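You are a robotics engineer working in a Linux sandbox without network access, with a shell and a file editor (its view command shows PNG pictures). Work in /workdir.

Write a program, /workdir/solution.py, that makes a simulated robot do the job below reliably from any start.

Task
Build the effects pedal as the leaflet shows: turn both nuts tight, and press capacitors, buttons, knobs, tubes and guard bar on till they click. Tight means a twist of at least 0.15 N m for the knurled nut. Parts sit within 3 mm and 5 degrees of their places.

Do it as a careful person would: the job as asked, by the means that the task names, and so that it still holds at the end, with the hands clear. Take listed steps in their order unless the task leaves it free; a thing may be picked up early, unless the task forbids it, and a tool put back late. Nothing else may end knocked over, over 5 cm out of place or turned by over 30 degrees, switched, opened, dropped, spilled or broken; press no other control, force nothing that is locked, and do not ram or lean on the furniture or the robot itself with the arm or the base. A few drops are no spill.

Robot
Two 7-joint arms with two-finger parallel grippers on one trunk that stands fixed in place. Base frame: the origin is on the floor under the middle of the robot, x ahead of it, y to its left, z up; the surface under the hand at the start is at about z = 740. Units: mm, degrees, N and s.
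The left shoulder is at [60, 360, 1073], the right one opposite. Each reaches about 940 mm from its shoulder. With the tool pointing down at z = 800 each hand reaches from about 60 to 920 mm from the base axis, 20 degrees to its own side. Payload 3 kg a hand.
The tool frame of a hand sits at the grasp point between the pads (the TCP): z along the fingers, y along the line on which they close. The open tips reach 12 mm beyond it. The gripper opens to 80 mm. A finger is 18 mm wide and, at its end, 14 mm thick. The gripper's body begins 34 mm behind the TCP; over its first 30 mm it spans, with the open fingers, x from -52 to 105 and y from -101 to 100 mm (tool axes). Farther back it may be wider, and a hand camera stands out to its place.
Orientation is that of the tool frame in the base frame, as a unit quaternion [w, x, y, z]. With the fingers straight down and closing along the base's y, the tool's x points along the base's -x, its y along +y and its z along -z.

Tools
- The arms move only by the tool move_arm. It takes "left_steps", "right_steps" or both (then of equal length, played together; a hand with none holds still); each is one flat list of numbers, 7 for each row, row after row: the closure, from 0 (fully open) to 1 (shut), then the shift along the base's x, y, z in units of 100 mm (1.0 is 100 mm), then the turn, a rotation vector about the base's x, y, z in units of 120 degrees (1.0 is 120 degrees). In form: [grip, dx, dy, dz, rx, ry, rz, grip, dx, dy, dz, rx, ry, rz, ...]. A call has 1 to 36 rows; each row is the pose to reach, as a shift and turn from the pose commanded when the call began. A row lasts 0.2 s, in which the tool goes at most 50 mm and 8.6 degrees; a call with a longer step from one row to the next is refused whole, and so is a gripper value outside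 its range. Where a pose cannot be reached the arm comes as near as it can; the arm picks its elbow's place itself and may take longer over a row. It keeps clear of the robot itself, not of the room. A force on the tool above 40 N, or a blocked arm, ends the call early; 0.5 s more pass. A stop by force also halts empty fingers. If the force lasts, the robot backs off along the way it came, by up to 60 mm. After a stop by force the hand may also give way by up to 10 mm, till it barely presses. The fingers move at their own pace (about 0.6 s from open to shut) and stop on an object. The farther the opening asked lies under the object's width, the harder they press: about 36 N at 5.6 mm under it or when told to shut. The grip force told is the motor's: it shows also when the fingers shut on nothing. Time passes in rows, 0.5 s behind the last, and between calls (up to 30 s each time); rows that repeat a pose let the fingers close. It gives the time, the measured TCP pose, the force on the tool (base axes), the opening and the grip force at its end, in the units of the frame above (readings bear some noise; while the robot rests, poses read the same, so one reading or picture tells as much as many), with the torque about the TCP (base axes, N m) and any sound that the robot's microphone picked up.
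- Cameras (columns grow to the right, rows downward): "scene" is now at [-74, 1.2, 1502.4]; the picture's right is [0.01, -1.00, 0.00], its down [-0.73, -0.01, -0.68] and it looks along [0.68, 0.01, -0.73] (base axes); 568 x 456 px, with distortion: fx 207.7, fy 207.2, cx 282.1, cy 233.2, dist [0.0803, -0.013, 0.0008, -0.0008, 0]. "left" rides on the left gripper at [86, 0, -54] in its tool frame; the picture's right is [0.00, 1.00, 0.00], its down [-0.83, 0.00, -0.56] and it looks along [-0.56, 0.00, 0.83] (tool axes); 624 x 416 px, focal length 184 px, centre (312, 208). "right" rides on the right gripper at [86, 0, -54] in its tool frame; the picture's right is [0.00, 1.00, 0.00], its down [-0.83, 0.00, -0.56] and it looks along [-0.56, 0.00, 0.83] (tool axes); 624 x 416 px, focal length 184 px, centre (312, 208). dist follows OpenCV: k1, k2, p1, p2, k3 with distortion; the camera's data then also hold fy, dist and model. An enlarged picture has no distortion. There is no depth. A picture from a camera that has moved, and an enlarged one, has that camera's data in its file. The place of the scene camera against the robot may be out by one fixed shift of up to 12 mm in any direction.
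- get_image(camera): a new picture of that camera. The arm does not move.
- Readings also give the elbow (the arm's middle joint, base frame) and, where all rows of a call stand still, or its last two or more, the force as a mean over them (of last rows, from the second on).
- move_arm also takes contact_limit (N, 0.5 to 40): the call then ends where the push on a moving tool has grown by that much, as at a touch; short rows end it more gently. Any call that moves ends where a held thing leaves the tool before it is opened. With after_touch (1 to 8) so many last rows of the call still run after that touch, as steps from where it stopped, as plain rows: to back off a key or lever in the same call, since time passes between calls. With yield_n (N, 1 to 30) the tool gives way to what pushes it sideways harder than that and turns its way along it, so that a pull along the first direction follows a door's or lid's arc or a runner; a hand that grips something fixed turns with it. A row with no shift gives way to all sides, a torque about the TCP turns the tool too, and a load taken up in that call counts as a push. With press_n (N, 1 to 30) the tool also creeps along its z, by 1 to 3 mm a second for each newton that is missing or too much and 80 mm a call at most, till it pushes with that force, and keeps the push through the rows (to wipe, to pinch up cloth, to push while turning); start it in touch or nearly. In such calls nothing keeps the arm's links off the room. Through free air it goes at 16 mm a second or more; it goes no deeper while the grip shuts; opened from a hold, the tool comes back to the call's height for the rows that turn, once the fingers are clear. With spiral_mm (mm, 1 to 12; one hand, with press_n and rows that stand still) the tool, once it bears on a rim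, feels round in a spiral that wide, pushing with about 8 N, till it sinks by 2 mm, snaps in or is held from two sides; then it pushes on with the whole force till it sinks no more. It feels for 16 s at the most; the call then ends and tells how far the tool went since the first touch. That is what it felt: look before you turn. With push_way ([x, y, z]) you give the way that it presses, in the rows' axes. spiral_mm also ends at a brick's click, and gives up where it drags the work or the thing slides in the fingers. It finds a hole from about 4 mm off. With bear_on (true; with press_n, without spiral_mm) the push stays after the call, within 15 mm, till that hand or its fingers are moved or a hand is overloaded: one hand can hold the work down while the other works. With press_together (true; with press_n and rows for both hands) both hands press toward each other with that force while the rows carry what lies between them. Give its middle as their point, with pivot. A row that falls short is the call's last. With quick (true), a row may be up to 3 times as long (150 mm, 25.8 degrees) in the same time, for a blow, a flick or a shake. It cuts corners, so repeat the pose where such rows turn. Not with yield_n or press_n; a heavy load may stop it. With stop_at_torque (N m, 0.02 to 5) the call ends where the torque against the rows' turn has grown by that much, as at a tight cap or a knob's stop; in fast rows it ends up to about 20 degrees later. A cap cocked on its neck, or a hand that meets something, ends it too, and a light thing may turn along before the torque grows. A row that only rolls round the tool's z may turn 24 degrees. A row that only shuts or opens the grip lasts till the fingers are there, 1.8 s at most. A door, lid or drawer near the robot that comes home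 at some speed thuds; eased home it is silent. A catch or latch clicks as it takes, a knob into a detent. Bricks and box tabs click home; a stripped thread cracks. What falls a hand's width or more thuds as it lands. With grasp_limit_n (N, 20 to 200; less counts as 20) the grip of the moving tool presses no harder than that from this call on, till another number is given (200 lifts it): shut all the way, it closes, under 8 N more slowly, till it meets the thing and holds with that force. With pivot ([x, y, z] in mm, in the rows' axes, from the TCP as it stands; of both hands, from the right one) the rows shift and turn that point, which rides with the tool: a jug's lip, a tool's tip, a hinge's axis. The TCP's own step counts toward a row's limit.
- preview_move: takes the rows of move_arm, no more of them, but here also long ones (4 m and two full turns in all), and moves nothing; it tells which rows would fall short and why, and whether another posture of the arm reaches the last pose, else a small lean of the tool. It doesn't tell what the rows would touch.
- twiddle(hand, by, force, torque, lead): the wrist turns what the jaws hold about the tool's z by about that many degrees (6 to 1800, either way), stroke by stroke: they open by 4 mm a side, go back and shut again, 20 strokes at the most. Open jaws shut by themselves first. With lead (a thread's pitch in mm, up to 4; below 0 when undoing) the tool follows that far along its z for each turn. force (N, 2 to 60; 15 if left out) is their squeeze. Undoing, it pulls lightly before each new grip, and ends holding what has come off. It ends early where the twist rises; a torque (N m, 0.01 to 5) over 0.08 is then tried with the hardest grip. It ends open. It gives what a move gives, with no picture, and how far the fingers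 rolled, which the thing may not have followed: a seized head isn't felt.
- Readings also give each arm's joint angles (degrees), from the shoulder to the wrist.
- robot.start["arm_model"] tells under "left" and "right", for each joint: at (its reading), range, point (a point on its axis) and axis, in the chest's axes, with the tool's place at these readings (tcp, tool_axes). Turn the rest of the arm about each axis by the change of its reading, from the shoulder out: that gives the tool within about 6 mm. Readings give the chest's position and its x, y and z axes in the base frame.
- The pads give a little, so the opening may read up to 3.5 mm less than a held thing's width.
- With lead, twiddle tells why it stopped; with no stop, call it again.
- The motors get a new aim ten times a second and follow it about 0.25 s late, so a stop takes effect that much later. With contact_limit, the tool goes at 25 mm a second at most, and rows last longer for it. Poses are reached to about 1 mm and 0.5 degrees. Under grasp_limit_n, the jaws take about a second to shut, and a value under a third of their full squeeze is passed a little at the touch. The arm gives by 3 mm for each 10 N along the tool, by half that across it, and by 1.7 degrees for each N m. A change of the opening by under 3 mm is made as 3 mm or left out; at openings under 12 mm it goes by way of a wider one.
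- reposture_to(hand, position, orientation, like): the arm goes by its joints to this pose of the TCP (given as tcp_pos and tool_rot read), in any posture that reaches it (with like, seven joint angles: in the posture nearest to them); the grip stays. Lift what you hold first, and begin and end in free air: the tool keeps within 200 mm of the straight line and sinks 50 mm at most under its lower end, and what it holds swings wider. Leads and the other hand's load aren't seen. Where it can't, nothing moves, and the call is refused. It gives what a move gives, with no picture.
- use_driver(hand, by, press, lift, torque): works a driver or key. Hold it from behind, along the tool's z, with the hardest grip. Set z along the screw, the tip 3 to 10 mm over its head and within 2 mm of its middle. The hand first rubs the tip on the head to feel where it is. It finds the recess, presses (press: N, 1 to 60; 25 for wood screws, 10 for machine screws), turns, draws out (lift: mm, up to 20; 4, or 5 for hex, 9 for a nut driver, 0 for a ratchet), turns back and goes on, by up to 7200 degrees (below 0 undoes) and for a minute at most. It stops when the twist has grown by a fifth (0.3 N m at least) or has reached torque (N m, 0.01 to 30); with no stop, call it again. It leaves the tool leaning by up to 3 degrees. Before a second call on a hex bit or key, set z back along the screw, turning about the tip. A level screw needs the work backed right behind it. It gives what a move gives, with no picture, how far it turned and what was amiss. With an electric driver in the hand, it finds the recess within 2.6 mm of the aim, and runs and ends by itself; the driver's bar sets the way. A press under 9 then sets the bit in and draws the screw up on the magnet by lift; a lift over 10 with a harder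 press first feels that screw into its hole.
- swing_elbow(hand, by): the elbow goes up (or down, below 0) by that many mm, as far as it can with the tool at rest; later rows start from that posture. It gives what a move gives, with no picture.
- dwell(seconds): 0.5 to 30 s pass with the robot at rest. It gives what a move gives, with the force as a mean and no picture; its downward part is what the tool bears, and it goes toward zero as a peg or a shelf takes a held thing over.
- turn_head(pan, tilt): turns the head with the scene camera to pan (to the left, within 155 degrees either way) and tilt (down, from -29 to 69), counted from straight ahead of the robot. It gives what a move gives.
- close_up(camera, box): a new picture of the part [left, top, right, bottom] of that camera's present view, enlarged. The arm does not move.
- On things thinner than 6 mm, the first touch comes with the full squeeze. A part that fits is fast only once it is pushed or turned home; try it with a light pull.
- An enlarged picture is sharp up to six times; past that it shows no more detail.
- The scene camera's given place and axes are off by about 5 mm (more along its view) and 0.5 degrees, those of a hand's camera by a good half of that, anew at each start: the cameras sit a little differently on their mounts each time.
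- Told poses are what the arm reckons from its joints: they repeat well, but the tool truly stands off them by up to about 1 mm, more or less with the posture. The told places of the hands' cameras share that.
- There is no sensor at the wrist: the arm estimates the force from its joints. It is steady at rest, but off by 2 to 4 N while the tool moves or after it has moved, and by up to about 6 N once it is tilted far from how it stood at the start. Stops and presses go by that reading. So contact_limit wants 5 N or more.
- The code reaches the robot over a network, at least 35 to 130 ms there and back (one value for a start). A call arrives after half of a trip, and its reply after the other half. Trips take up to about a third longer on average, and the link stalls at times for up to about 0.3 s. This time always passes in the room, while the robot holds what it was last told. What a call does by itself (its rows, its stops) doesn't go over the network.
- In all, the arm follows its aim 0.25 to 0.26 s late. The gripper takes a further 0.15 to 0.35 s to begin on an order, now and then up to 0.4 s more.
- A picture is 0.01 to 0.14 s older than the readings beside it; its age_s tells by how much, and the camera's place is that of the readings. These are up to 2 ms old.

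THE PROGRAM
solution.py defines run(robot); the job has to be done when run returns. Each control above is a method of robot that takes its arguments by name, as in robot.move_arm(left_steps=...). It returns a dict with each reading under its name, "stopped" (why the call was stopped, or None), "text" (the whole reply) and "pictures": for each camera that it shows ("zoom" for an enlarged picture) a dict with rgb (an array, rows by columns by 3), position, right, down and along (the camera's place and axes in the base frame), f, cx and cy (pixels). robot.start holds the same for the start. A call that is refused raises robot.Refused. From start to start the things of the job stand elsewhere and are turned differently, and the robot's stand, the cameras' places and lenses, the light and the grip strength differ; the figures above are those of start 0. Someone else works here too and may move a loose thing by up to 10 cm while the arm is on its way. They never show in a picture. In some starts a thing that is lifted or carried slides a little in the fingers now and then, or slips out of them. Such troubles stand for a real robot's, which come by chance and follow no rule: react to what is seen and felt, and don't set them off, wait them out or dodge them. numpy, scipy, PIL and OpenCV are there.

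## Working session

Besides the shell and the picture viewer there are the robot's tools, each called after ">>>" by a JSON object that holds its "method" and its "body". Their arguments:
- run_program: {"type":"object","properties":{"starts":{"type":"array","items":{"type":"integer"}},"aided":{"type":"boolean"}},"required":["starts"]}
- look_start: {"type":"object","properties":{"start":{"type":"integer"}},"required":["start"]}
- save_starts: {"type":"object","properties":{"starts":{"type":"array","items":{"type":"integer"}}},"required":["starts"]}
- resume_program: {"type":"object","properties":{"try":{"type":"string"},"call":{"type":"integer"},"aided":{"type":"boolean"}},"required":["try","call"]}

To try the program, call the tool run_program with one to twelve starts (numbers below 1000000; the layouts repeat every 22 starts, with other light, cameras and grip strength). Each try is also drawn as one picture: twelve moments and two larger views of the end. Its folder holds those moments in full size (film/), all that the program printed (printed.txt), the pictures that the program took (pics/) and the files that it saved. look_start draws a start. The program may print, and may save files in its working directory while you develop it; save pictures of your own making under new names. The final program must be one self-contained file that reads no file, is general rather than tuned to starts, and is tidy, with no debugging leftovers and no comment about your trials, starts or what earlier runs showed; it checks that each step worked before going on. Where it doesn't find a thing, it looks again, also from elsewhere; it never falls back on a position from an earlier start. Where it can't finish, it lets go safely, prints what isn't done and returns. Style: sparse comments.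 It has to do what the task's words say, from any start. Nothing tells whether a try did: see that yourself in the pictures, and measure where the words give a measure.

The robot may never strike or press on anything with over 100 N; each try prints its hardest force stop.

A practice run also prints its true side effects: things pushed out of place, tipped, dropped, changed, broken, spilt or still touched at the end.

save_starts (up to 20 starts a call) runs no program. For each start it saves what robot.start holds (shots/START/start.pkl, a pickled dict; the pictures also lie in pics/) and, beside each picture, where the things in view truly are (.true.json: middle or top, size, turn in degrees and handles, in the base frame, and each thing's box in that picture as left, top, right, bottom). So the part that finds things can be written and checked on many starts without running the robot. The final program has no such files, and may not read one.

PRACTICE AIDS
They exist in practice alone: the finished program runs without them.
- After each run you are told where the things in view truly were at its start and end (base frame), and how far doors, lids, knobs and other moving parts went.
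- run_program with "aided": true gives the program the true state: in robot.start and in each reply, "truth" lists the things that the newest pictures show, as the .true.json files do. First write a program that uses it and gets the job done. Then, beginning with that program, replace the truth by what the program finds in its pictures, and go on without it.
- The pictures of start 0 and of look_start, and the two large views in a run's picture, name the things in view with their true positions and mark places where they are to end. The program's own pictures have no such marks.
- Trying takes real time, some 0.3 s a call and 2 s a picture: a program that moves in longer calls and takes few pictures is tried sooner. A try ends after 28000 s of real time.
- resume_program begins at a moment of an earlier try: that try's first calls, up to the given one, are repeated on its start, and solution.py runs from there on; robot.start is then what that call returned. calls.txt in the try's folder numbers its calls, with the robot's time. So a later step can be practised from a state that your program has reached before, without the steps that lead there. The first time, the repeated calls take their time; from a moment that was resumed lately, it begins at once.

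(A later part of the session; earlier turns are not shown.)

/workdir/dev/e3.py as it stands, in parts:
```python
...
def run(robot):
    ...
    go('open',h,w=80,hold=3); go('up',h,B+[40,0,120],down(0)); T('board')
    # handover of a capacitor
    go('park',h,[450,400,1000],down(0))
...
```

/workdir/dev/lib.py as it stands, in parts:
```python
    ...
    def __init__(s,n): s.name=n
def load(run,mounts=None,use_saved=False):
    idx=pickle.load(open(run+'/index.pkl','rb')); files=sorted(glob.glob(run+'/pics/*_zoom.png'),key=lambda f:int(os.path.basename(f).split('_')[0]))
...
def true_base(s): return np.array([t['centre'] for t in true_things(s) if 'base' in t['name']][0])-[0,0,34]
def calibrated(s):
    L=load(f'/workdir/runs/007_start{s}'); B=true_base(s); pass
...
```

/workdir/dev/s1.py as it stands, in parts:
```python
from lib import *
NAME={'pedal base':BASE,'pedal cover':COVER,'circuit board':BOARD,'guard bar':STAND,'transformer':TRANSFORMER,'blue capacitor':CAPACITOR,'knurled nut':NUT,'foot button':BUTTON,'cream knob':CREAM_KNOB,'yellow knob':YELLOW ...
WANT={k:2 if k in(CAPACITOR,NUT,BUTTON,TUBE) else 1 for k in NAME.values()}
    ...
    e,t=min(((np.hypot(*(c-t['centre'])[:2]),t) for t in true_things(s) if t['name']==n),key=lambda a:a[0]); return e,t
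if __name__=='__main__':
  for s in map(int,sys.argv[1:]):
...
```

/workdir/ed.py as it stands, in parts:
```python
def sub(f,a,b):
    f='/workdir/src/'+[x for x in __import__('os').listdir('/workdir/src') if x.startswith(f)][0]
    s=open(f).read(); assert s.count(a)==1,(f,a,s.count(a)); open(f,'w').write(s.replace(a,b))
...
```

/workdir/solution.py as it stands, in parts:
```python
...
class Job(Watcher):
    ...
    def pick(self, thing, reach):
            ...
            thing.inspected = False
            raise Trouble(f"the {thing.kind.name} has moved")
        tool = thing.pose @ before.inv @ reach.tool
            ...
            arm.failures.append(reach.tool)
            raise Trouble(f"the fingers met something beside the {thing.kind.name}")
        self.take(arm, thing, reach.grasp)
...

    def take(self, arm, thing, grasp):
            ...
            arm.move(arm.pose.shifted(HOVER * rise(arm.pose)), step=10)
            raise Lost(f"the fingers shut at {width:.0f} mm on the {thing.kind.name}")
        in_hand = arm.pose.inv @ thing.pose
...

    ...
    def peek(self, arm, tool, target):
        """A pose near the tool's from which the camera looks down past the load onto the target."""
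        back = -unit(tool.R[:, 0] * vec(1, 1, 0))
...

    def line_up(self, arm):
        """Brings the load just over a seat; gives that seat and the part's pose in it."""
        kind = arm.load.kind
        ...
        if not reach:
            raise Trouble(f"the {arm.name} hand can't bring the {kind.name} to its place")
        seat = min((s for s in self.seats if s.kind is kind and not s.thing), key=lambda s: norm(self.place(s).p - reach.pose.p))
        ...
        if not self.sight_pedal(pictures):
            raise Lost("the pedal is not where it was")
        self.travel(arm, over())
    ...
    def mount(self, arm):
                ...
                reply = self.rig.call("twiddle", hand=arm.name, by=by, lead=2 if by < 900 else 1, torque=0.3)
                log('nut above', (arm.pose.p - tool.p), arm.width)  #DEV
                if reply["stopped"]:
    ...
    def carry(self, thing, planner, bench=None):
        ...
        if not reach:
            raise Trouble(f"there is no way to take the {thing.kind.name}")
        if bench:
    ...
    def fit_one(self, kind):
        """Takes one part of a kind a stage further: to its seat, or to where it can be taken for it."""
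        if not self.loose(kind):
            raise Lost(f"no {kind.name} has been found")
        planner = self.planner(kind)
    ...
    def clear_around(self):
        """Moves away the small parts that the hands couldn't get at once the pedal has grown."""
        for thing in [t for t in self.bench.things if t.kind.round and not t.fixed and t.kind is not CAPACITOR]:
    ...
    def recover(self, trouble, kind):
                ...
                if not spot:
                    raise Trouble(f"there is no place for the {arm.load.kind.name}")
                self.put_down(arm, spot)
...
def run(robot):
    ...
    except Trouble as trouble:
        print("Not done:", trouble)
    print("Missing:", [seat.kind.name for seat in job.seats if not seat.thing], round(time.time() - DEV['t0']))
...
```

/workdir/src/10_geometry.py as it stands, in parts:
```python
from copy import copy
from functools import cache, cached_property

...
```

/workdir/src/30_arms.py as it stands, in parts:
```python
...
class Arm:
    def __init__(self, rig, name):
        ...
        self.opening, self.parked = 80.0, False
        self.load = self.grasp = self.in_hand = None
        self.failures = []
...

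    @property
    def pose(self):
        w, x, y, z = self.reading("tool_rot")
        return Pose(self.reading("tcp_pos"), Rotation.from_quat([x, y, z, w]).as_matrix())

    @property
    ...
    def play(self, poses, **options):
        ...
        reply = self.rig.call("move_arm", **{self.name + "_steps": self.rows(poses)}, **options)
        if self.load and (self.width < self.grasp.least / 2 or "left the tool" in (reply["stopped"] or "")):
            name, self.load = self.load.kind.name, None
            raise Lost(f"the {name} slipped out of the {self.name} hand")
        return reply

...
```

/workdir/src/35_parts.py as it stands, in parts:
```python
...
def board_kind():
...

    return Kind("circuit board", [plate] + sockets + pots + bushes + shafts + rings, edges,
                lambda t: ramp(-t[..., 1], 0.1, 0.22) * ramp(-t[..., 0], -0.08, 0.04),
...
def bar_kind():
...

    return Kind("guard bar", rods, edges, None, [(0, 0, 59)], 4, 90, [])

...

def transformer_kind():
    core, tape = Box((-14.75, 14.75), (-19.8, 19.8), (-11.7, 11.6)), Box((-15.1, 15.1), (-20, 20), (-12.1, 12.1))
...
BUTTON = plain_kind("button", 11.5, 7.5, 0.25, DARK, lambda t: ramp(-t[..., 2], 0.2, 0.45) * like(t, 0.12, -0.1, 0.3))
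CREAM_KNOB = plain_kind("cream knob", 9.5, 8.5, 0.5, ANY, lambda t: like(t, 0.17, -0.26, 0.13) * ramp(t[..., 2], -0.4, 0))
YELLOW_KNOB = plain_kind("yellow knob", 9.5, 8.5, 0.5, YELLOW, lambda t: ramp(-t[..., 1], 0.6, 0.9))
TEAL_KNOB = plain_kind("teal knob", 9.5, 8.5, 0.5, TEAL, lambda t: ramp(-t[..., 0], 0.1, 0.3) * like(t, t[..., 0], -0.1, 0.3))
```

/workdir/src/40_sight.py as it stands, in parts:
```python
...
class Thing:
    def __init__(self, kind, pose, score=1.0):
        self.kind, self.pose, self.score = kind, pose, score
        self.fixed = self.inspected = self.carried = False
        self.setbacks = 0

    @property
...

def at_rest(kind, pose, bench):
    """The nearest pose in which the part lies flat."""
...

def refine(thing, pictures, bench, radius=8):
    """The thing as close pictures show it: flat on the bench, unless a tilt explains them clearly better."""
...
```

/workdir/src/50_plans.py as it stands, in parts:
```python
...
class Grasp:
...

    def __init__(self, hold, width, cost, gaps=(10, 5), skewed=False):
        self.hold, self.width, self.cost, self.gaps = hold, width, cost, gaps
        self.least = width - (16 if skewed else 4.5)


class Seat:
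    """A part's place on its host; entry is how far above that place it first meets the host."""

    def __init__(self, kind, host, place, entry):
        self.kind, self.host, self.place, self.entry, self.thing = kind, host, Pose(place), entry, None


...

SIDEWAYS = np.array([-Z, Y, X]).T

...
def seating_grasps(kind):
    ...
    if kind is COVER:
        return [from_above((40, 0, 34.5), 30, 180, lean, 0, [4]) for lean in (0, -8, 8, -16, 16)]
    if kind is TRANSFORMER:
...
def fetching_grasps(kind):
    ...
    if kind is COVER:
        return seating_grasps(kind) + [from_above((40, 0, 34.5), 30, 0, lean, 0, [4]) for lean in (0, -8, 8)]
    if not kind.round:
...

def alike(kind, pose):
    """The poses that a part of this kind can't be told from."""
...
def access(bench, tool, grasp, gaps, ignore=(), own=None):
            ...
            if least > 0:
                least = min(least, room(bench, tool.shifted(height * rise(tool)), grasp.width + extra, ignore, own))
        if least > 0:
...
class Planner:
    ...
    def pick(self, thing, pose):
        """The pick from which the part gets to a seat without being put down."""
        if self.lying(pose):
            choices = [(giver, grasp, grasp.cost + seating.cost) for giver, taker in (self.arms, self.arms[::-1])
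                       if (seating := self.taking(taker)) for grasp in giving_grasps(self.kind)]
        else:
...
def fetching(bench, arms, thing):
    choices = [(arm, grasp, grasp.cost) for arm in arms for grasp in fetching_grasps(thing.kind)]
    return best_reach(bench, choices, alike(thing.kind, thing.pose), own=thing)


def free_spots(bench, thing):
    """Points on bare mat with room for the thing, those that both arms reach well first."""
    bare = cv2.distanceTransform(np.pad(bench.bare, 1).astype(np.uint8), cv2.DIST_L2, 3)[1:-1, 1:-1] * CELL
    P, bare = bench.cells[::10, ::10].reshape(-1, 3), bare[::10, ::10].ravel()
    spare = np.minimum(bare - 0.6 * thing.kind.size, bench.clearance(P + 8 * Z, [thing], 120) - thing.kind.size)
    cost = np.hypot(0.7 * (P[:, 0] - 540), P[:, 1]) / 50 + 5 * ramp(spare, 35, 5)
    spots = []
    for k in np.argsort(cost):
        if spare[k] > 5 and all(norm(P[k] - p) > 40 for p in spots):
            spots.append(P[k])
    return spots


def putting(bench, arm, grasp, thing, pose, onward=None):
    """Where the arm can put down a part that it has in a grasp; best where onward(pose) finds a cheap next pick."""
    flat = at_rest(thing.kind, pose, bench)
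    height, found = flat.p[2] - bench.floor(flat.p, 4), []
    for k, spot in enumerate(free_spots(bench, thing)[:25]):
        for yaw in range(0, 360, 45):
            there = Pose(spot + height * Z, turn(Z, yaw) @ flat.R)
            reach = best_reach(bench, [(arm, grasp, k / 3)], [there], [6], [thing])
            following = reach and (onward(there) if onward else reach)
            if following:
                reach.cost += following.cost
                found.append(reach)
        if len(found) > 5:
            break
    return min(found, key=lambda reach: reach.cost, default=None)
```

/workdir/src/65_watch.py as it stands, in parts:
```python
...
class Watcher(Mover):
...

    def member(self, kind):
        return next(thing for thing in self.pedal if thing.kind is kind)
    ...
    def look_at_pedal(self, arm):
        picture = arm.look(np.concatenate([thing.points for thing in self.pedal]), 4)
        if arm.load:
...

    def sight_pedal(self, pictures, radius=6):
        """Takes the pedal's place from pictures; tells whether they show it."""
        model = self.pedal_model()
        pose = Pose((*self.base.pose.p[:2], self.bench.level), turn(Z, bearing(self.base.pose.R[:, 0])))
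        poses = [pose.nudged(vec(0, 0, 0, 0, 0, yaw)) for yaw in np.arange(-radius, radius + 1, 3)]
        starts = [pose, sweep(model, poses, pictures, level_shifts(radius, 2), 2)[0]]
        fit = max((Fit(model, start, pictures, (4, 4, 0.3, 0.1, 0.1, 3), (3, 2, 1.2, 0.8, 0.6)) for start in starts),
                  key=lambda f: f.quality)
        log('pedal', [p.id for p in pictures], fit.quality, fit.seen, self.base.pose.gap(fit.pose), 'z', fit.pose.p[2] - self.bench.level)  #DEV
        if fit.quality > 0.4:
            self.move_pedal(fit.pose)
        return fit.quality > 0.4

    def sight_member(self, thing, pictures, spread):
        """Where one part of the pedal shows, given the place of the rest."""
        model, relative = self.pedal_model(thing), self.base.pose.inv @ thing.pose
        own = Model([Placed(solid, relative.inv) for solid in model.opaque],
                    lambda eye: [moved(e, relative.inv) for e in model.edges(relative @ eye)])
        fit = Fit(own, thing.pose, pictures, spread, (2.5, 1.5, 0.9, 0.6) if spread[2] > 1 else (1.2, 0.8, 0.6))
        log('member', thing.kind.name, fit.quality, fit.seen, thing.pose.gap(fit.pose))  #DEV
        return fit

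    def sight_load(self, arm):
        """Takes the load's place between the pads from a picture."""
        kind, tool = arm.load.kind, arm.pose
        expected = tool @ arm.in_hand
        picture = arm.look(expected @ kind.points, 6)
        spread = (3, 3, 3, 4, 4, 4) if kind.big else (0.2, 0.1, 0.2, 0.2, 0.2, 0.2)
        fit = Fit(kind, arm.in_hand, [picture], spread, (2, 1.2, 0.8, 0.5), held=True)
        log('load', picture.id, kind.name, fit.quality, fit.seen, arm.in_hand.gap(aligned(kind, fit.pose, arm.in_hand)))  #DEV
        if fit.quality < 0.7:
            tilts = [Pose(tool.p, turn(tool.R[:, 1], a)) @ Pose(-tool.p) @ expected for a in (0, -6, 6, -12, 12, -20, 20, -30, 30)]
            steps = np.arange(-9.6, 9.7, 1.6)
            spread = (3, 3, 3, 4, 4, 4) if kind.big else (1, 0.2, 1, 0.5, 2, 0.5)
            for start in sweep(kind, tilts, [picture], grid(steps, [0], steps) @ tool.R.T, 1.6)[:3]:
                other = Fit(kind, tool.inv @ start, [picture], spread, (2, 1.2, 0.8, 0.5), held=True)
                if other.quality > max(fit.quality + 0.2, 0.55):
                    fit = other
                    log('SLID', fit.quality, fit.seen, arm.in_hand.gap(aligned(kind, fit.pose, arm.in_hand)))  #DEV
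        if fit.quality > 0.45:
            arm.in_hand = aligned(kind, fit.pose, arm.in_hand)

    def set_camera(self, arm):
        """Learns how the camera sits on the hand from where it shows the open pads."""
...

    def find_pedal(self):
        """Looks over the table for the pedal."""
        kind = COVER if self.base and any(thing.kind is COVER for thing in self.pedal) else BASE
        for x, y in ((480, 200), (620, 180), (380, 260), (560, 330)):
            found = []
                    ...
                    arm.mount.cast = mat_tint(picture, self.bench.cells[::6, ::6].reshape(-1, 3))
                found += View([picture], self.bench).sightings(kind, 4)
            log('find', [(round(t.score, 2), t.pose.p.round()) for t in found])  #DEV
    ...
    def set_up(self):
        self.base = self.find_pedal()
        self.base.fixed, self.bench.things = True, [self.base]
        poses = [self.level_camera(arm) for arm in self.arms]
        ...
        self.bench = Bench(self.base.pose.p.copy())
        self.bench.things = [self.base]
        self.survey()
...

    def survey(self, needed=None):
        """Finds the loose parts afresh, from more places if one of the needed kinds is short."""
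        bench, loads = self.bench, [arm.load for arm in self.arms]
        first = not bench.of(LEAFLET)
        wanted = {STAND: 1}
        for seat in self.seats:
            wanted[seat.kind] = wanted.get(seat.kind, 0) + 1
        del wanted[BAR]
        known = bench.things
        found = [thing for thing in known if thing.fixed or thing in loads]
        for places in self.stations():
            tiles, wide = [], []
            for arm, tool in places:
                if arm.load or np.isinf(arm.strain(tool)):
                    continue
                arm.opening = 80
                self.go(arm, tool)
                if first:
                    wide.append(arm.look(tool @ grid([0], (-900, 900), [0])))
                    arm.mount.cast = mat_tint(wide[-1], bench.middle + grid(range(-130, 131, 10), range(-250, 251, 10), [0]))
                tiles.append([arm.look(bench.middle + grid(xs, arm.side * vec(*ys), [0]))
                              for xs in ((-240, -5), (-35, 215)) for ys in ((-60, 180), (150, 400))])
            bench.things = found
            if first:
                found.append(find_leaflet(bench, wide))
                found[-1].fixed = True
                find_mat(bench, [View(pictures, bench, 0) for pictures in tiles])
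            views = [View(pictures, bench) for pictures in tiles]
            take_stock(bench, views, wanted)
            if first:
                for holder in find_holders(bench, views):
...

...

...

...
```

```bash
cd /workdir; python - <<'E'
from ed import *
sub('30','''        if self.load and (self.width < self.grasp.least / 2 or "left the tool" in (reply["stopped"] or "")):
            name, self.load = self.load.kind.name, None
            raise Lost(f"the {name} slipped out of the {self.name} hand")
''','''        for arm in self.rig.arms:
            if arm.load and (arm.width < 0.7 * arm.grasp.least or arm is self and "left the tool" in reply["text"]):
                name, arm.load = arm.load.kind.name, None
                raise Lost(f"the {name} slipped out of the {arm.name} hand")
''')
sub('30','''        self.load = self.grasp = self.in_hand = None''','''        self.load = self.grasp = self.in_hand = self.origin = None''')
between('40','def at_rest(','def refine(','''def resting(kind, R):
    """The nearest attitude in which the part lies flat, and the height of its origin then."""
    ups = [(s * rest[2], height) for rest, height in kind.rests for s in SIDES]
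    if kind.round:
        ups = [(np.sign(R[2, 2]) * Z, kind.half), (unit(R[2] * vec(1, 1, 0)), kind.radius)]
    up, height = max(ups, key=lambda rest: R[2] @ rest[0])
    return swing(R @ up, Z) @ R, height


def at_rest(kind, pose, bench):
    R, height = resting(kind, pose.R)
    return Pose((*pose.p[:2], bench.support(pose.p) + height), R)


''')
sub('35','''[(0, 0, 59)], 4, 90, [])''','''[(0, 0, 59)], 4, 90, yawed(4, 5, 360, turn(Y, 90)))''')
# plans
sub('50','''    def __init__(self, hold, width, cost, gaps=(10, 5), skewed=False):
        self.hold, self.width, self.cost, self.gaps = hold, width, cost, gaps
''','''    def __init__(self, hold, width, cost, gaps=(10, 5), skewed=False):
        self.hold, self.width, self.cost, self.gaps = hold, width, cost, gaps
        self.topples = self.in_holes = False
''')
sub('50','''        self.least = width - (16 if skewed else 4.5)
''','''        self.least = width - (16 if skewed else 4.5)

    def way_out(self, tool):
        return -tool.axis if self.in_holes else rise(tool)
''')
sub('50','''        self.kind, self.host, self.place, self.entry, self.thing = kind, host, Pose(place), entry, None
''','''        self.kind, self.host, self.place, self.entry = kind, host, Pose(place), entry
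        self.snaps = kind not in (BOARD, TRANSFORMER, COVER, NUT)
        self.thing, self.done = None, False
''')
sub('50','''        return [from_above((40, 0, 34.5), 30, 180, lean, 0, [4]) for lean in (0, -8, 8, -16, 16)]''','''        return [through_holes(180, lean) for lean in (0, -8, 8, -16, 16)]''')
sub('50','''[from_above((40, 0, 34.5), 30, 0, lean, 0, [4]) for lean in (0, -8, 8)]''','''[through_holes(0, lean) for lean in (0, -8, 8)]''')
sub('50','''SIDEWAYS = np.array''','''def through_holes(yaw, lean):
    """The cover, by the web between the holes for the tubes."""
    R = turn(Z, yaw) @ turn(Y, lean) @ DOWN
    grasp = Grasp(Pose(vec(40, 0, 40.5) - 6 * R[:, 2], R), 30, abs(lean) / 4, [4])
    grasp.in_holes = True
    return grasp


SIDEWAYS = np.array''')
sub('50','''def alike(kind, pose):''','''@cache
def righting_grasps(kind):
    """For a part that stands on a wrong face. Taken well aslant, it can be toppled onto the next one."""
    if kind is TRANSFORMER:
        faces = [(turn(axis, a), yaw + b, height, width, 12) for axis, yaw, height, width in ((Y, 0, 15, 40), (X, 90, 20, 30))
                 for a in (-90, 90) for b in (0, 180)]
    else:
        faces = [(turn(X, 180), 0, kind.half, 2 * kind.radius, kind.radius)]
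    grasps = []
    for up, yaw, height, width, thickness in faces:
        for lean in (44, 0, 20, -20):
            aside = max(0, 12 - thickness) * (lean > 40)
            grasp = from_above(aside * heading(yaw) + (max(-height, height - 22) + 1.6) * Z, width, yaw, lean, 8 * (lean < 40))
            grasp.hold, grasp.topples = Pose(R=up.T) @ grasp.hold, lean > 40
            grasps.append(grasp)
    return grasps


def upset(thing):
    z = thing.pose.axis[2]
    return z < -0.6 if thing.kind.round else thing.kind is TRANSFORMER and z < 0.6


def alike(kind, pose):''')
sub('50','''tool.shifted(height * rise(tool)), grasp.width + extra''','''tool.shifted(height * grasp.way_out(tool)), grasp.width + extra''')
sub('50','''    choices = [(arm, grasp, grasp.cost) for arm in arms for grasp in fetching_grasps(thing.kind)]
''','''    grasps = (righting_grasps if upset(thing) else fetching_grasps)(thing.kind)
    choices = [(arm, grasp, grasp.cost) for arm in arms for grasp in grasps]
''')
between('50','def free_spots(',None,'''def free_spots(bench, thing):
    """Points on bare mat with room for the thing, those that both arms reach well first."""
    bare = cv2.distanceTransform(np.pad(bench.bare, 1).astype(np.uint8), cv2.DIST_L2, 3)[1:-1, 1:-1] * CELL
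    P, bare = bench.cells[::10, ::10].reshape(-1, 3), bare[::10, ::10].ravel()
    radius = thing.kind.size * (0.5 if thing.kind.big else 1)
    spare = np.minimum(bare - 0.6 * radius, bench.clearance(P + 8 * Z, [thing], 120) - radius)
    cost = np.hypot(0.7 * (P[:, 0] - 540), P[:, 1]) / 50 + 5 * ramp(spare, 35, 5)
    spots = []
    for k in np.argsort(cost):
        if spare[k] > 5 and all(norm(P[k] - p) > 40 for p in spots):
            spots.append(P[k])
    return spots


def putting(bench, arm, grasp, thing, onward=None):
    """Where the arm can put down a part that it has in a grasp; best where onward(pose) finds a cheap next pick."""
    kind, found = thing.kind, []
    held = turn(Y, -27 * grasp.topples) @ DOWN @ grasp.hold.R.T
    flat, height = resting(kind, held)
    lift = 1.5 - (np.vstack([kind.points, grasp.hold @ finger_points(0)]) @ held[2]).min()
    for k, spot in enumerate(free_spots(bench, thing)[:25]):
        for yaw in range(0, 360, 45):
            rest = Pose(spot + height * Z, turn(Z, yaw) @ flat)
            there = Pose(spot + lift * Z, turn(Z, yaw) @ held) if grasp.topples else rest
            if bench.clearance(rest @ kind.points, [thing]).min() > 4:
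                reach = best_reach(bench, [(arm, grasp, k / 3)], [there], [4 if grasp.in_holes else 6], [thing])
                following = reach and (onward(rest) if onward else reach)
                if following:
                    reach.cost += following.cost
                    found.append(reach)
        if len(found) > 5:
            break
    return min(found, key=lambda reach: reach.cost, default=None)
''')
sub('50','''        """The pick from which the part gets to a seat without being put down."""
''','''        """The pick from which the part gets to a seat without being put down."""
        if self.kind is TRANSFORMER and pose.axis[2] < 0:
            pose = flipped(pose)
''')
E
cat > src/70_job.py <<'E'


# ---------------------------------------------------------------- handling parts


class Handler(Watcher):
    """Picks parts up, passes them from hand to hand and puts them down."""

    def lower(self, arm, goal, way):
        """Goes gently along a way to the goal; gives how far short of it a touch stopped the hand."""
        arm.move(goal, step=3, contact_limit=7)
        return float((goal.p - arm.pose.p) @ way)

    def take(self, arm, thing, grasp):
        opening = arm.opening
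        width = arm.grip(0)
        if not grasp.least < width < grasp.width + 3:
            arm.grip(opening)
            raise Lost(f"the fingers shut at {width:.0f} mm on the {thing.kind.name}")
        arm.load, arm.grasp, arm.in_hand = thing, grasp, arm.pose.inv @ thing.pose
        arm.in_hand.p[1] = grasp.hold.inv.p[1]

    def let_go(self, arm, gap):
        thing, arm.load = arm.load, None
        thing.pose = arm.pose @ arm.in_hand
        self.bench.things.append(thing)
        arm.grip(arm.grasp.width + (4 if arm.grasp.in_holes else gap))

    def pick(self, thing, reach):
        arm, up = reach.arm, reach.grasp.way_out(reach.tool)
        arm.opening = reach.opening
        self.go(arm, reach.tool.shifted(HOVER * up))
        before = thing.pose
        shown = self.landmark(thing)
        if self.bench.screened(shown.points, arm.pose @ EYE, [thing, shown]) < 0.3:
            self.update(thing, [arm.look(shown.points, 10)], 6)
        if norm(before.gap(thing.pose)[:3]) > 7 or norm(before.gap(thing.pose)[3:]) > 12:
            raise Trouble(f"the {thing.kind.name} has moved")
        tool = thing.pose @ before.inv @ reach.tool
        clear = min(HOVER, thing.bounds[1][2] - (tool @ finger_points(0))[:, 2].min() + 4)
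        if reach.grasp.in_holes:
            clear = 10
        arm.move(tool.shifted(HOVER * up), step=10)
        arm.settle(tool.shifted(clear * up))
        short = self.lower(arm, tool, -up)
        log('pick', thing.kind.name, arm.name, 'short', short, arm.pose.gap(tool))  #DEV
        if short > 3:
            arm.failures.append(reach.tool)
            raise Trouble(f"the fingers met something beside the {thing.kind.name}")
        self.take(arm, thing, reach.grasp)
        self.bench.things.remove(thing)
        arm.origin = arm.pose @ arm.in_hand
        arm.move(arm.pose.shifted(10 * up), step=5)
        arm.move(tool.shifted(HOVER * up), step=12)

    def put_down(self, arm, pose):
        thing = arm.load
        self.go(arm, pose.shifted(HOVER * Z) @ arm.in_hand.inv)
        self.sight_load(arm)
        tool = pose @ arm.in_hand.inv
        arm.settle(tool.shifted(12 * Z))
        self.lower(arm, tool.shifted(-1.5 * Z), -Z)
        self.let_go(arm, 8)
        thing.inspected = False
        arm.move(arm.pose.shifted(HOVER * arm.grasp.way_out(arm.pose)), step=12)

    def carry(self, thing, onward=None, bench=None):
        """Moves a part to a better place, if there is a way to; tells whether there was."""
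        reach = fetching(self.bench, self.arms, thing)
        spot = reach and putting(bench or self.bench, reach.arm, reach.grasp, thing, None if upset(thing) else onward)
        log('CARRY', thing.kind.name, reach and (reach.arm.name, round(float(reach.cost), 1), reach.opening, round(angle(reach.tool.axis, -Z))), 'to', spot and spot.pose.p)  #DEV
        if spot:
            self.pick(thing, reach)
            self.put_down(reach.arm, spot.pose)
            thing.carried = True
        return bool(spot)

    def hand_over(self, giver, grasp):
        """The giver holds the part out aslant, beside the pedal, and the other hand takes it by its top."""
        taker, thing = self.rig.other(giver), giver.load
        y = self.base.pose.p[1]
        centre = vec(590, y - 150 * np.sign(y), self.bench.level + 140)
        wanted = Pose(centre, turn(X, 45 * giver.side) @ downward(90 * giver.side)) @ grasp.hold.inv
        self.go(giver, min((wanted @ Pose(R=turn(Z, a)) @ giver.grasp.hold for a in (0, 180)), key=lambda t: t.axis[2]))
        self.sight_load(giver)
        thing.pose = aligned(thing.kind, giver.pose @ giver.in_hand, wanted)
        out, back = thing.pose.axis, thing.kind.half + 22
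        taker.opening = grasp.width + 14
        self.travel(taker, (thing.pose @ grasp.hold).shifted((back + 50) * out))
        try:
            taker.move((thing.pose @ grasp.hold).shifted(back * out), step=15)
            picture = taker.look(thing.points, 8)
            fit = Fit(thing.kind, thing.pose, [picture], (1.5, 1.5, 1.5, 1, 1, 1), (3, 2, 1.2, 0.8, 0.5))
            log('handover', picture.id, fit.quality, fit.seen, thing.pose.gap(fit.pose), true_of(thing.kind.name, fit.pose.p))  #DEV
            if fit.quality > 0.35:
                thing.pose = aligned(thing.kind, fit.pose, thing.pose)
            tool = thing.pose @ grasp.hold
            taker.settle(tool.shifted((thing.kind.half + 3) * out))
            self.lower(taker, tool, -out)
            taker.settle(tool)
            self.take(taker, thing, grasp)
        except Trouble:
            taker.move(taker.pose.shifted(70 * out), step=15)
            raise
        giver.load = taker.origin = None
        giver.grip(giver.grasp.width + 14)
        giver.move(giver.pose.shifted(-70 * giver.pose.axis), step=20)
        self.park(giver)
        return taker

    def free_hands(self):
        for arm in self.arms:
            if room(self.bench, arm.pose, arm.width) < 10:
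                way = arm.grasp.way_out(arm.pose) if arm.grasp else rise(arm.pose)
                arm.move(arm.pose.shifted(HOVER * way), step=10)
        for arm in self.arms:
            if arm.load:
                spot = None if arm.load.kind is BAR and arm.origin else putting(self.bench, arm, arm.grasp, arm.load)
                if not spot and not arm.origin:
                    raise Trouble(f"there is no place for the {arm.load.kind.name}")
                self.put_down(arm, spot.pose if spot else arm.origin)


# ---------------------------------------------------------------- fitting parts


class Fitter(Handler):
    """Takes a held part into its seat and makes it fast."""

    def planner(self, kind):
        seats = [self.place(seat) for seat in self.seats if seat.kind is kind and not seat.thing]
        return Planner(self.bench, self.arms, kind, seats)

    @property
    def clicked(self):
        return "snap" in self.rig.heard or "click" in self.rig.heard

    def peek(self, arm, tool, target):
        """A pose near the tool's from which the camera looks down past the load onto the target."""
        back = -unit(tool.R[:, 0] * vec(1, 1, 0))
        P, options = target + grid((-30, 0, 30), (-30, 0, 30), [0]), []
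        for shift, height in grid((0, 30, 60, 90, 120, 150), (30, 60, 90, 130)):
            pose = tool.shifted(shift * back + height * Z)
            eye = pose @ EYE
            load = pose @ arm.in_hand
            cost = (arm.strain(pose) + angle(eye - target, Z) / 10 + norm(pose.p - tool.p) / 50
                    + 10 * hidden(load.inv @ P, load.inv @ eye, arm.load.kind.solids, -3).mean()
                    + 10 * np.mean((P - eye) @ back < -0.15 * (eye[2] - target[2])))
            options.append((cost + 20 * ramp(self.leeway(arm, pose), 12, 4), pose))
        return min(options, key=lambda option: option[0])[1]

    def line_up(self, arm):
        """Brings the load just over a seat; gives that seat and the part's pose in it."""
        kind = arm.load.kind
        reach = self.planner(kind).seating(arm, arm.grasp)
        if not reach:
            raise Trouble(f"the {arm.name} hand can't bring the {kind.name} to its place")
        seat = min((s for s in self.seats if s.kind is kind and not s.thing), key=lambda s: norm(self.place(s).p - reach.pose.p))
        attitude = self.place(seat).inv @ reach.pose

        def over():
            return (self.place(seat) @ attitude).shifted((seat.entry + 12) * Z) @ arm.in_hand.inv

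        self.go(arm, self.peek(arm, over(), self.place(seat).p))
        pictures = [self.look_at_pedal(arm)]
        if not self.sight_pedal(pictures):
            raise Lost("the pedal is not where it was")
        self.sight_load(arm)
        self.travel(arm, over())
        self.sight_load(arm)
        if kind is not COVER:
            pictures.append(self.look_at_pedal(arm))
            if not self.sight_pedal(pictures, 0):
                raise Lost("the pedal is not where it was")
        host = self.member(seat.host)
        fit = self.sight_member(host, pictures, (0.5, 0.5, 0.05, 0.02, 0.02, 0.3))
        if fit.quality > 0.5:
            host.pose = fit.pose
        return seat, self.place(seat) @ attitude

    def insert(self, arm, seat, tool):
        """Lowers the load into its seat, feeling round where it rests on a rim; tells whether it went in."""
        def above():
            return arm.pose.p[2] - tool.p[2]

        play = 8.5 if seat.kind is NUT else 2.5
        arm.settle(tool.shifted((seat.entry + 2.5) * Z))
        self.rig.heard = ""
        self.lower(arm, tool.shifted(-3 * Z), -Z)
        log('lower', seat.kind.name, arm.pose.p - tool.p, self.clicked)  #DEV
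        if seat.snaps and not self.clicked:
            arm.push(10)
            log('pressed', 10, arm.pose.p - tool.p, self.clicked)  #DEV
        before = np.inf
        while not self.clicked and play < above() < before - 1.5:
            before = above()
            DEV['tag'] = 'rim'; arm.look(self.place(seat).p, 30 if not seat.kind.big else 80)  #DEV
            arm.push(12, spiral_mm=3)
            log('SPIRAL', arm.pose.p - tool.p, self.clicked)  #DEV
        for force in (20, 30):
            if seat.snaps and not self.clicked and above() > -4:
                arm.push(force)
                log('pressed', force, arm.pose.p - tool.p, self.clicked)  #DEV
        return self.clicked or -4 < above() < play

    def tighten(self, arm, tool):
        """Turns the nut till the twist reaches the torque; tells whether it did."""
        for _ in range(9):
            reply = self.rig.call("twiddle", hand=arm.name, by=720, lead=1, torque=TORQUE)
            log('nut above', (arm.pose.p - tool.p), arm.width)  #DEV
            arm.opening = arm.width
            if "torque asked" in reply["text"]:
                return True
            arm.settle(Pose(tool.p + 3.2 * Z, arm.pose.R))
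        return False

    def press_home(self, arm, thing, R):
        """Presses a part that stands in its seat with the shut fingertips."""
        top = thing.pose @ vec(0, 0, thing.kind.points[:, 2].max())
        tool = Pose(top + pad_reach(R, -Z) * Z, R)
        arm.opening = 0
        self.go(arm, tool.shifted(25 * Z))
        arm.settle(tool.shifted(5 * Z))
        self.lower(arm, tool.shifted(-5 * Z), -Z)
        for force in (20, 30):
            if not self.clicked:
                arm.push(force)
        log('PRESS HOME', arm.pose.p - tool.p, self.clicked)  #DEV
        arm.move(tool.shifted(HOVER * Z), step=12)

    def shown_at(self, thing, arm):
        """The pose in which pictures show a part that has just been let go, or None if it is not about its seat."""
        pictures = [self.look_at_pedal(arm)]
        for aside in (None, 70, -70):
            if aside:
                side = bearing(pictures[0].camera.p - thing.pose.p) + aside
                pictures.append(self.view(self.outline, 190, 4, [side], self.pedal))
            if self.sight_pedal(pictures):
                fit = self.sight_member(thing, pictures, (0.7, 0.7, 4, 2, 2, 2))
                if fit.quality > 0.45:
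                    return fit.pose
            if self.clicked:
                break
        return None

    def mount(self, arm):
        thing, kind = arm.load, arm.load.kind
        for _ in range(3):
            seat, pose = self.line_up(arm)
            tool = pose @ arm.in_hand.inv
            if self.insert(arm, seat, tool):
                break
            log('RETRY')  #DEV
            arm.move(tool.shifted((seat.entry + 12) * Z), step=6)
        else:
            raise Trouble(f"the {kind.name} does not go into its place")
        tight = kind is NUT and self.tighten(arm, tool)
        self.let_go(arm, 8 if kind is NUT else 4.4)
        thing.pose, thing.fixed, seat.thing = pose, True, thing
        arm.move(arm.pose.shifted((HOVER + 20) * arm.grasp.way_out(arm.pose)), step=12)
        DEV['tag'] = 'done'  #DEV
        shown = self.shown_at(thing, arm)
        off = shown and thing.pose.gap(shown)
        if seat.snaps and shown and not self.clicked:
            self.press_home(arm, thing, tool.R)
        there = shown and norm(off[:3]) < 2.5 and norm(off[3:]) < 3
        seat.done = self.clicked if seat.snaps else there and (tight or kind is not NUT)
        log('DONE' if seat.done else 'NOT DONE', kind.name, true_of(kind.name, thing.pose.p), 't', DEV['t'])  #DEV
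        if shown and not seat.snaps:
            thing.pose = shown
        if not seat.done and not there and kind is not NUT:
            thing.pose, thing.fixed, seat.thing = shown or thing.pose, False, None
            raise Trouble(f"the {kind.name} does not sit in its place")


# ---------------------------------------------------------------- the job

TORQUE = 0.3


class Job(Fitter):
    current = None

    def loose(self, kind):
        return [thing for thing in self.bench.of(kind) if not thing.fixed]

    def advance(self, kind):
        """Takes one part of a kind a stage further: to its seat, or to where it can be taken for it."""
        if not self.loose(kind):
            raise Lost(f"no {kind.name} has been found")
        planner = self.planner(kind)
        thing = self.current = min(self.loose(kind), key=lambda t: t.setbacks - t.score - t.inspected / 2)
        if not thing.inspected:
            self.inspect(thing)
        reach = planner.pick(thing, thing.pose)
        log('PLAN', kind.name, thing.pose.p, reach and (reach.arm.name, round(float(reach.cost), 1), reach.opening), 't', DEV['t'])  #DEV
        awkward = not reach or reach.cost > 14 and not thing.carried
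        if awkward and self.carry(thing, lambda pose: planner.pick(thing, pose)):
            return
        if not reach:
            return self.make_room(thing)
        arm, lying = reach.arm, planner.lying(thing.pose)
        self.pick(thing, reach)
        if lying:
            arm = self.hand_over(arm, planner.taking(self.rig.other(arm)).grasp)
        self.mount(arm)

    def make_room(self, thing):
        """Moves the nearest small part away from one that can't be taken."""
        near = [t for t in self.bench.things if t is not thing and not t.fixed and not t.kind.big]
        for other in sorted(near, key=lambda t: t.distance(thing.points).min()):
            if other.distance(thing.points).min() < 50:
                self.inspect(other)
                if self.carry(other):
                    return
        raise Trouble(f"there is no way to take the {thing.kind.name}")

    def clear_around(self):
        """Moves away the small parts that the hands couldn't get at once the pedal has grown."""
        for thing in [t for t in self.bench.things if t.kind.round and not t.fixed and t.kind is not CAPACITOR]:
            if self.base.distance(thing.points).min() < 100:
                grown, hosts = copy(self.bench), {BASE: self.base.pose}
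                grown.things = [t for t in self.bench.things if t.fixed or t.kind.round or t.kind is BAR]
                for seat in self.seats[:max(k for k, s in enumerate(self.seats) if s.kind is thing.kind)]:
                    hosts[seat.kind] = hosts[seat.host] @ seat.place
                    grown.things.append(Thing(seat.kind, hosts[seat.kind]))
                reach = fetching(grown, self.arms, thing)
                if not reach or reach.cost > 12:
                    log('CLEAR', thing.kind.name, thing.pose.p, reach and reach.cost)  #DEV
                    self.current = thing
                    self.inspect(thing)
                    grown.things += [t for t in self.bench.things if t not in grown.things]
                    self.carry(thing, bench=grown)

    def attempt(self, action, kind):
        """Does the action; after a trouble frees the hands, and looks at the bench again if it has changed."""
        lost, self.current = False, None
        for step in (action, self.free_hands, self.free_hands):
            try:
                step()
                break
            except Trouble as trouble:
                log('TROUBLE', trouble)  #DEV
                self.last_trouble, lost = trouble, lost or isinstance(trouble, Lost)
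                if self.current:
                    self.current.setbacks, self.current.inspected = self.current.setbacks + 1, False
        else:
            raise self.last_trouble
        if lost:
            self.survey(kind)

    def work(self):
        self.set_up()
        self.attempt(self.clear_around, BOARD)
        for kind in dict.fromkeys(seat.kind for seat in self.seats):
            seats = [seat for seat in self.seats if seat.kind is kind]
            for _ in range(4 + 4 * len(seats)):
                if not all(seat.thing for seat in seats):
                    self.attempt(lambda: self.advance(kind), kind)
            if not all(seat.thing for seat in seats):
                log('GAVE UP', kind.name)  #DEV
                if kind in (BOARD, COVER): return  #DEV


def run(robot):
    job = Job(robot)
    DEV['job'] = job  #DEV
    try:
        job.work()
    except Trouble as trouble:
        print("Stopped:", trouble)
    for arm in job.arms:
        job.park(arm)
    missing = [seat.kind.name for seat in job.seats if not seat.done]
    print("Not done: " + ", ".join(missing) if missing else "The pedal is built.")
E
python - <<'E'
import sys; sys.path.insert(0,'/workdir')
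from ed import *
sub('65','''    def member(self, kind):''','''    @property
    def outline(self):
        return np.concatenate([thing.points for thing in self.pedal])

    def member(self, kind):''')
sub('65','''arm.look(np.concatenate([thing.points for thing in self.pedal]), 4)''','''arm.look(self.outline, 4)''')
between('65','    def sight_pedal(','    def sight_member','''    def sight_pedal(self, pictures, radius=6):
        """Takes the pedal's place from pictures; tells whether they show it."""
        model, step, swivel = self.pedal_model(), 2 if radius < 20 else 4, min(radius, 42)
        pose = Pose((*self.base.pose.p[:2], self.bench.level), turn(Z, bearing(self.base.pose.R[:, 0])))
        poses = [pose.nudged(vec(0, 0, 0, 0, 0, yaw)) for yaw in np.arange(-swivel, swivel + 1, 1.5 * step)]
        starts = [pose, sweep(model, poses, pictures, level_shifts(radius, step), step)[0]]
        fit = max((Fit(model, start, pictures, (4, 4, 0.3, 0.1, 0.1, 3), (1.5 * step, 2, 1.2, 0.8, 0.6)) for start in starts),
                  key=lambda f: f.quality)
        log('pedal', [p.id for p in pictures], fit.quality, fit.seen, self.base.pose.gap(fit.pose), 'z', fit.pose.p[2] - self.bench.level)  #DEV
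        if fit.quality > 0.4:
            self.move_pedal(fit.pose)
        return fit.quality > 0.4

    def relocate_pedal(self):
        for sides, radius in ((None, 18), (None, 130), ([90, 270], 130)):
            if self.sight_pedal([self.view(self.outline, 200 + radius, radius, sides, self.pedal)], radius):
                return
        raise Trouble("the pedal is nowhere to be seen")

''')
between('65','    def sight_load(','    def set_camera','''    def sight_load(self, arm):
        """Takes the load's place between the pads from a picture."""
        kind, tool = arm.load.kind, arm.pose
        expected = tool @ arm.in_hand
        picture = arm.look(expected @ kind.points, 8)
        spread = (3, 3, 3, 4, 4, 4) if kind.big else (1, 0.4, 1, 0.3, 0.5, 0.3)
        fit = Fit(kind, arm.in_hand, [picture], spread, (2, 1.2, 0.8, 0.5), held=True)
        log('load', picture.id, kind.name, fit.quality, fit.seen, arm.in_hand.gap(aligned(kind, fit.pose, arm.in_hand)), true_of(kind.name, (tool @ fit.pose).p))  #DEV
        if fit.quality < 0.6:
            tilts = [Pose(tool.p, turn(tool.R[:, 1], a)) @ Pose(-tool.p) @ expected for a in (0, -6, 6, -12, 12, -20, 20, -30, 30)]
            steps = np.arange(-9.6, 9.7, 1.6)
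            spread = (3, 3, 3, 4, 4, 4) if kind.big else (1, 0.4, 1, 0.5, 2, 0.5)
            for start in sweep(kind, tilts, [picture], grid(steps, [0], steps) @ tool.R.T, 1.6)[:3]:
                other = Fit(kind, tool.inv @ start, [picture], spread, (2, 1.2, 0.8, 0.5), held=True)
                if other.quality > max(fit.quality + 0.25, 0.65):
                    fit = other
                    log('SLID', fit.quality, fit.seen, arm.in_hand.gap(aligned(kind, fit.pose, arm.in_hand)))  #DEV
        if fit.quality > 0.45:
            arm.in_hand = aligned(kind, fit.pose, arm.in_hand)

''')
sub('65','''        kind = COVER if self.base and any(thing.kind is COVER for thing in self.pedal) else BASE
''','')
sub('65','''.sightings(kind, 4)''','''.sightings(BASE, 4)''')
sub('65','''    def find_pedal(self):
        """Looks over the table for the pedal."""''','''    def find_base(self):''')
sub('65','self.base = self.find_pedal()','self.base = self.find_base()')
between('65','    def survey(','    def blinded','''    def survey(self, needed=None):
        """Finds the loose parts afresh, from more places if one is short (or one of the needed kind)."""
        bench, first = self.bench, not needed
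        wanted = {STAND: 1} | Counter(seat.kind for seat in self.seats if seat.kind is not BAR)
        if not first:
            self.relocate_pedal()
        found = [thing for thing in bench.things if thing.fixed or self.landmark(thing) is not thing]
        for k, places in enumerate(self.stations()):
            tiles, wide = [], []
            for arm, tool in places:
                if np.isinf(arm.strain(tool)):
                    continue
                arm.opening = 80
                self.go(arm, tool)
                if first and not k:
                    wide.append(arm.look(tool @ grid([0], (-900, 900), [0])))
                    arm.mount.cast = mat_tint(wide[-1], bench.middle + grid(range(-130, 131, 10), range(-250, 251, 10), [0]))
                tiles.append([arm.look(bench.middle + grid(xs, arm.side * vec(*ys), [0]))
                              for xs in ((-240, -5), (-35, 215)) for ys in ((-60, 180), (150, 400))])
            bench.things = found
            if wide:
                found.append(find_leaflet(bench, wide))
                find_mat(bench, [View(pictures, bench, 0) for pictures in tiles])
            views = [View(pictures, bench) for pictures in tiles]
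            take_stock(bench, views, wanted)
            if wide:
                found += find_holders(bench, views)
            log('stock', *[f'{t.kind.name[:5]} {t.score:.2f} {t.pose.p.round()}' for t in found if not t.fixed])  #DEV
            if all(len(bench.of(kind)) >= wanted.get(kind, 1) for kind in ([needed] if needed else wanted)):
                return

    def landmark(self, thing):
        """What shows best where a thing is: for the bar its stand, as long as it is in there."""
        return self.bench.of(STAND)[0] if thing.kind is BAR and thing.pose.axis[2] > 0.9 else thing

''')
between('65','    def update(','    def inspect','''    def update(self, thing, pictures, radius=8):
        """Takes a thing's place from close pictures."""
        shown = self.landmark(thing)
        seen = refine(shown, [self.blinded(p, [thing, shown]) for p in pictures], self.bench, radius)
        log('see', thing.kind.name, [p.id for p in pictures], seen.score, seen.pose.p, shown.pose.gap(aligned(seen.kind, seen.pose, shown.pose)), 'tilt', angle(seen.pose.axis, Z), true_of(thing.kind.name, seen.pose.p))  #DEV
        if seen.score < 0.4:
            if not thing.inspected:
                self.bench.mistakes.append((thing.kind, thing.pose.p))
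            raise Lost(f"the {thing.kind.name} is not where it was seen")
        shown.pose = aligned(shown.kind, seen.pose, shown.pose)
        if shown is not thing:
            thing.pose = shown.pose.shifted(3 * Z)

''')
sub('65','''        own = [thing] + bench.of(STAND) * (kind is BAR)
''','''        own = [thing, self.landmark(thing)]
''')
sub('65','''        if marks < 0:
''','''        if marks < 0 or kind in (NUT, TRANSFORMER) and thing.pose.axis[2] < 0:
''')
sub('40','''    def __init__(self, kind, pose, score=1.0):
        self.kind, self.pose, self.score = kind, pose, score
        self.fixed = self.inspected = self.carried = False
''','''    def __init__(self, kind, pose, score=1.0):
        self.kind, self.pose, self.score = kind, pose, score
        self.fixed = kind.name in ("base", "stand", "leaflet", "holder")
        self.inspected = self.carried = False
''')
sub('65','''        self.base.fixed, self.bench.things = True, [self.base]''','''        self.bench.things = [self.base]''')
sub('10','from copy import copy\n','from collections import Counter\nfrom copy import copy\n')
# dev loader
s=open('/workdir/dev/lib.py').read()
i=s.index('def load(run'); j=s.index('DATA=')
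s=s[:i]+'''KINDS={k.name:k for k in (BASE,BOARD,COVER,STAND,BAR,LEAFLET,TRANSFORMER,NUT,TUBE,CAPACITOR,BUTTON,CREAM_KNOB,YELLOW_KNOB,TEAL_KNOB)}
def load(run,mounts=None,use_saved=True):
    if not run.startswith('/'): run='/workdir/runs/'+run.replace('/','_start')
    idx=pickle.load(open(run+'/index.pkl','rb')); files=sorted(glob.glob(run+'/pics/*_zoom.png'),key=lambda f:int(os.path.basename(f).split('_')[0]))
    class L:
        def __len__(s): return min(len(idx),len(files))
        def __getitem__(s,i):
            e=idx[i]; d=json.load(open(files[i][:-4]+'.json')); d['rgb']=cv2.imread(files[i])[...,::-1]; tool=Pose(*e['tool'])
            if 'cam' in e: m=Mount(Pose(*e['cam'])); m.cast=e['cast']
            else: m=Mount(tool.inv@Pose(d['position'],Rotation.from_matrix(np.array([d['right'],d['down'],d['along']]).T).as_matrix())@Pose(*e['mount']))
            p=Picture(d,m,tool,[(Pose(*a),hand_solids(w)) for a,w in e['arms']]); p.tag=e['tag']; p.hand=e['hand']; p.truth=e['truth']; p.id=i; p.e=e
            k=0 if e['hand']=='left' else 1; p.width_mm=e['arms'][k][1]
            p.load=e.get('loads',[0,0])[k]; p.load=p.load and (KINDS[p.load[0]],Pose(*p.load[1:]))
            return p
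        def tagged(s,t,hand=None): return [s[i] for i in range(len(s)) if idx[i]['tag'].startswith(t) and hand in(None,idx[i]['hand'])]
    l=L(); l.idx=idx; return l
def bench_of(pic):
    e=pic.e; base=[t for t in e['things'] if t[0]=='base'][0]; b=Bench(vec(*base[1][:2],e['level'])); b.mat=Pose(b.middle+vec(-20,0,0)); b.half=vec(169,348.5); b.bare=b.inside(b.cells)>4
    for n,p,R,f in e['things']: t=Thing(KINDS[n],Pose(p,R)); t.fixed=f; b.things.append(t)
    return b
'''+s[j:]
s=s[:s.index('def calibrated')]
open('/workdir/dev/lib.py','w').write(s)
E
cat > dev/p1.py <<'E'
from lib import *
NAME={'circuit board':BOARD,'transformer':TRANSFORMER,'pedal cover':COVER,'blue capacitor':CAPACITOR,'knurled nut':NUT,'foot button':BUTTON,'cream knob':CREAM_KNOB,'yellow knob':YELLOW_KNOB,'teal knob':TEAL_KNOB,'amplifier tube':TUBE,'guard bar':STAND,'pedal base':BASE}
class R0:
    def __init__(s,n): s.start=pickle.load(open(f'/workdir/shots/{n}/start.pkl','rb'))
def world(s,rng):
    B=true_base(s); bench=Bench(B); bench.mat=Pose(B+vec(-20,0,0)); bench.half=vec(169,348.5); bench.bare=bench.inside(bench.cells)>4
    for t in true_things(s):
        if t['name'] not in NAME: continue
        k=NAME[t['name']]; c=np.array(t['centre']); R=turn(Z,t['yaw']+90)
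        if k is STAND: bench.things+=[Thing(STAND,Pose(c-34*Z)),Thing(BAR,Pose(c-31*Z))]; continue
        if k in(BASE,BOARD,COVER): c=c-t['size'][2]/2*Z
        elif k.round and t['tilt']>60: R=turn(Z,t['yaw'])@turn(Y,90)
        elif t['tilt']>15: R=R@turn(R.T@Y,-t['tilt'])
        bench.things.append(Thing(k,Pose(c,R)))
    H=lambda so,p: Thing(Kind('holder',[so],None,None,[],0,25,[]),Pose(B+vec(*p,0)))
    bench.things+=[H(Post(14,(0,12)),p) for p in((-128,-277),(-64,-277))]+[H(Box((-18,18),(-4,4),(0,9)),p) for p in((-103,194),(-103,295))]+[Thing(LEAFLET,Pose(B+vec(200,0,-9)))]
    return bench,B
if __name__=='__main__':
  for s in map(int,sys.argv[1:]):
    t0=time.time(); job=Job(R0(s)); job.bench,B=world(s,None); bench=job.bench; job.base=bench.of(BASE)[0]; out=[]
    for kind in dict.fromkeys(q.kind for q in job.seats):
        for th in job.loose(kind):
            pl=job.planner(kind); r=pl.pick(th,th.pose); txt=''
            if not r or r.cost>14:
                f=fetching(bench,job.arms,th); p=f and putting(bench,f.arm,f.grasp,th,lambda q:pl.pick(th,q))
                txt=f'F{f.arm.name[0]}{f.cost:.0f}' if f else 'NOFETCH'
                if p: th.pose=p.pose; r=pl.pick(th,th.pose)
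            free=[q for q in job.seats if q.kind is kind and not q.thing]
            if r:
                se=pl.taking(job.rig.other(r.arm)) if pl.lying(th.pose) else pl.seating(r.arm,r.grasp)
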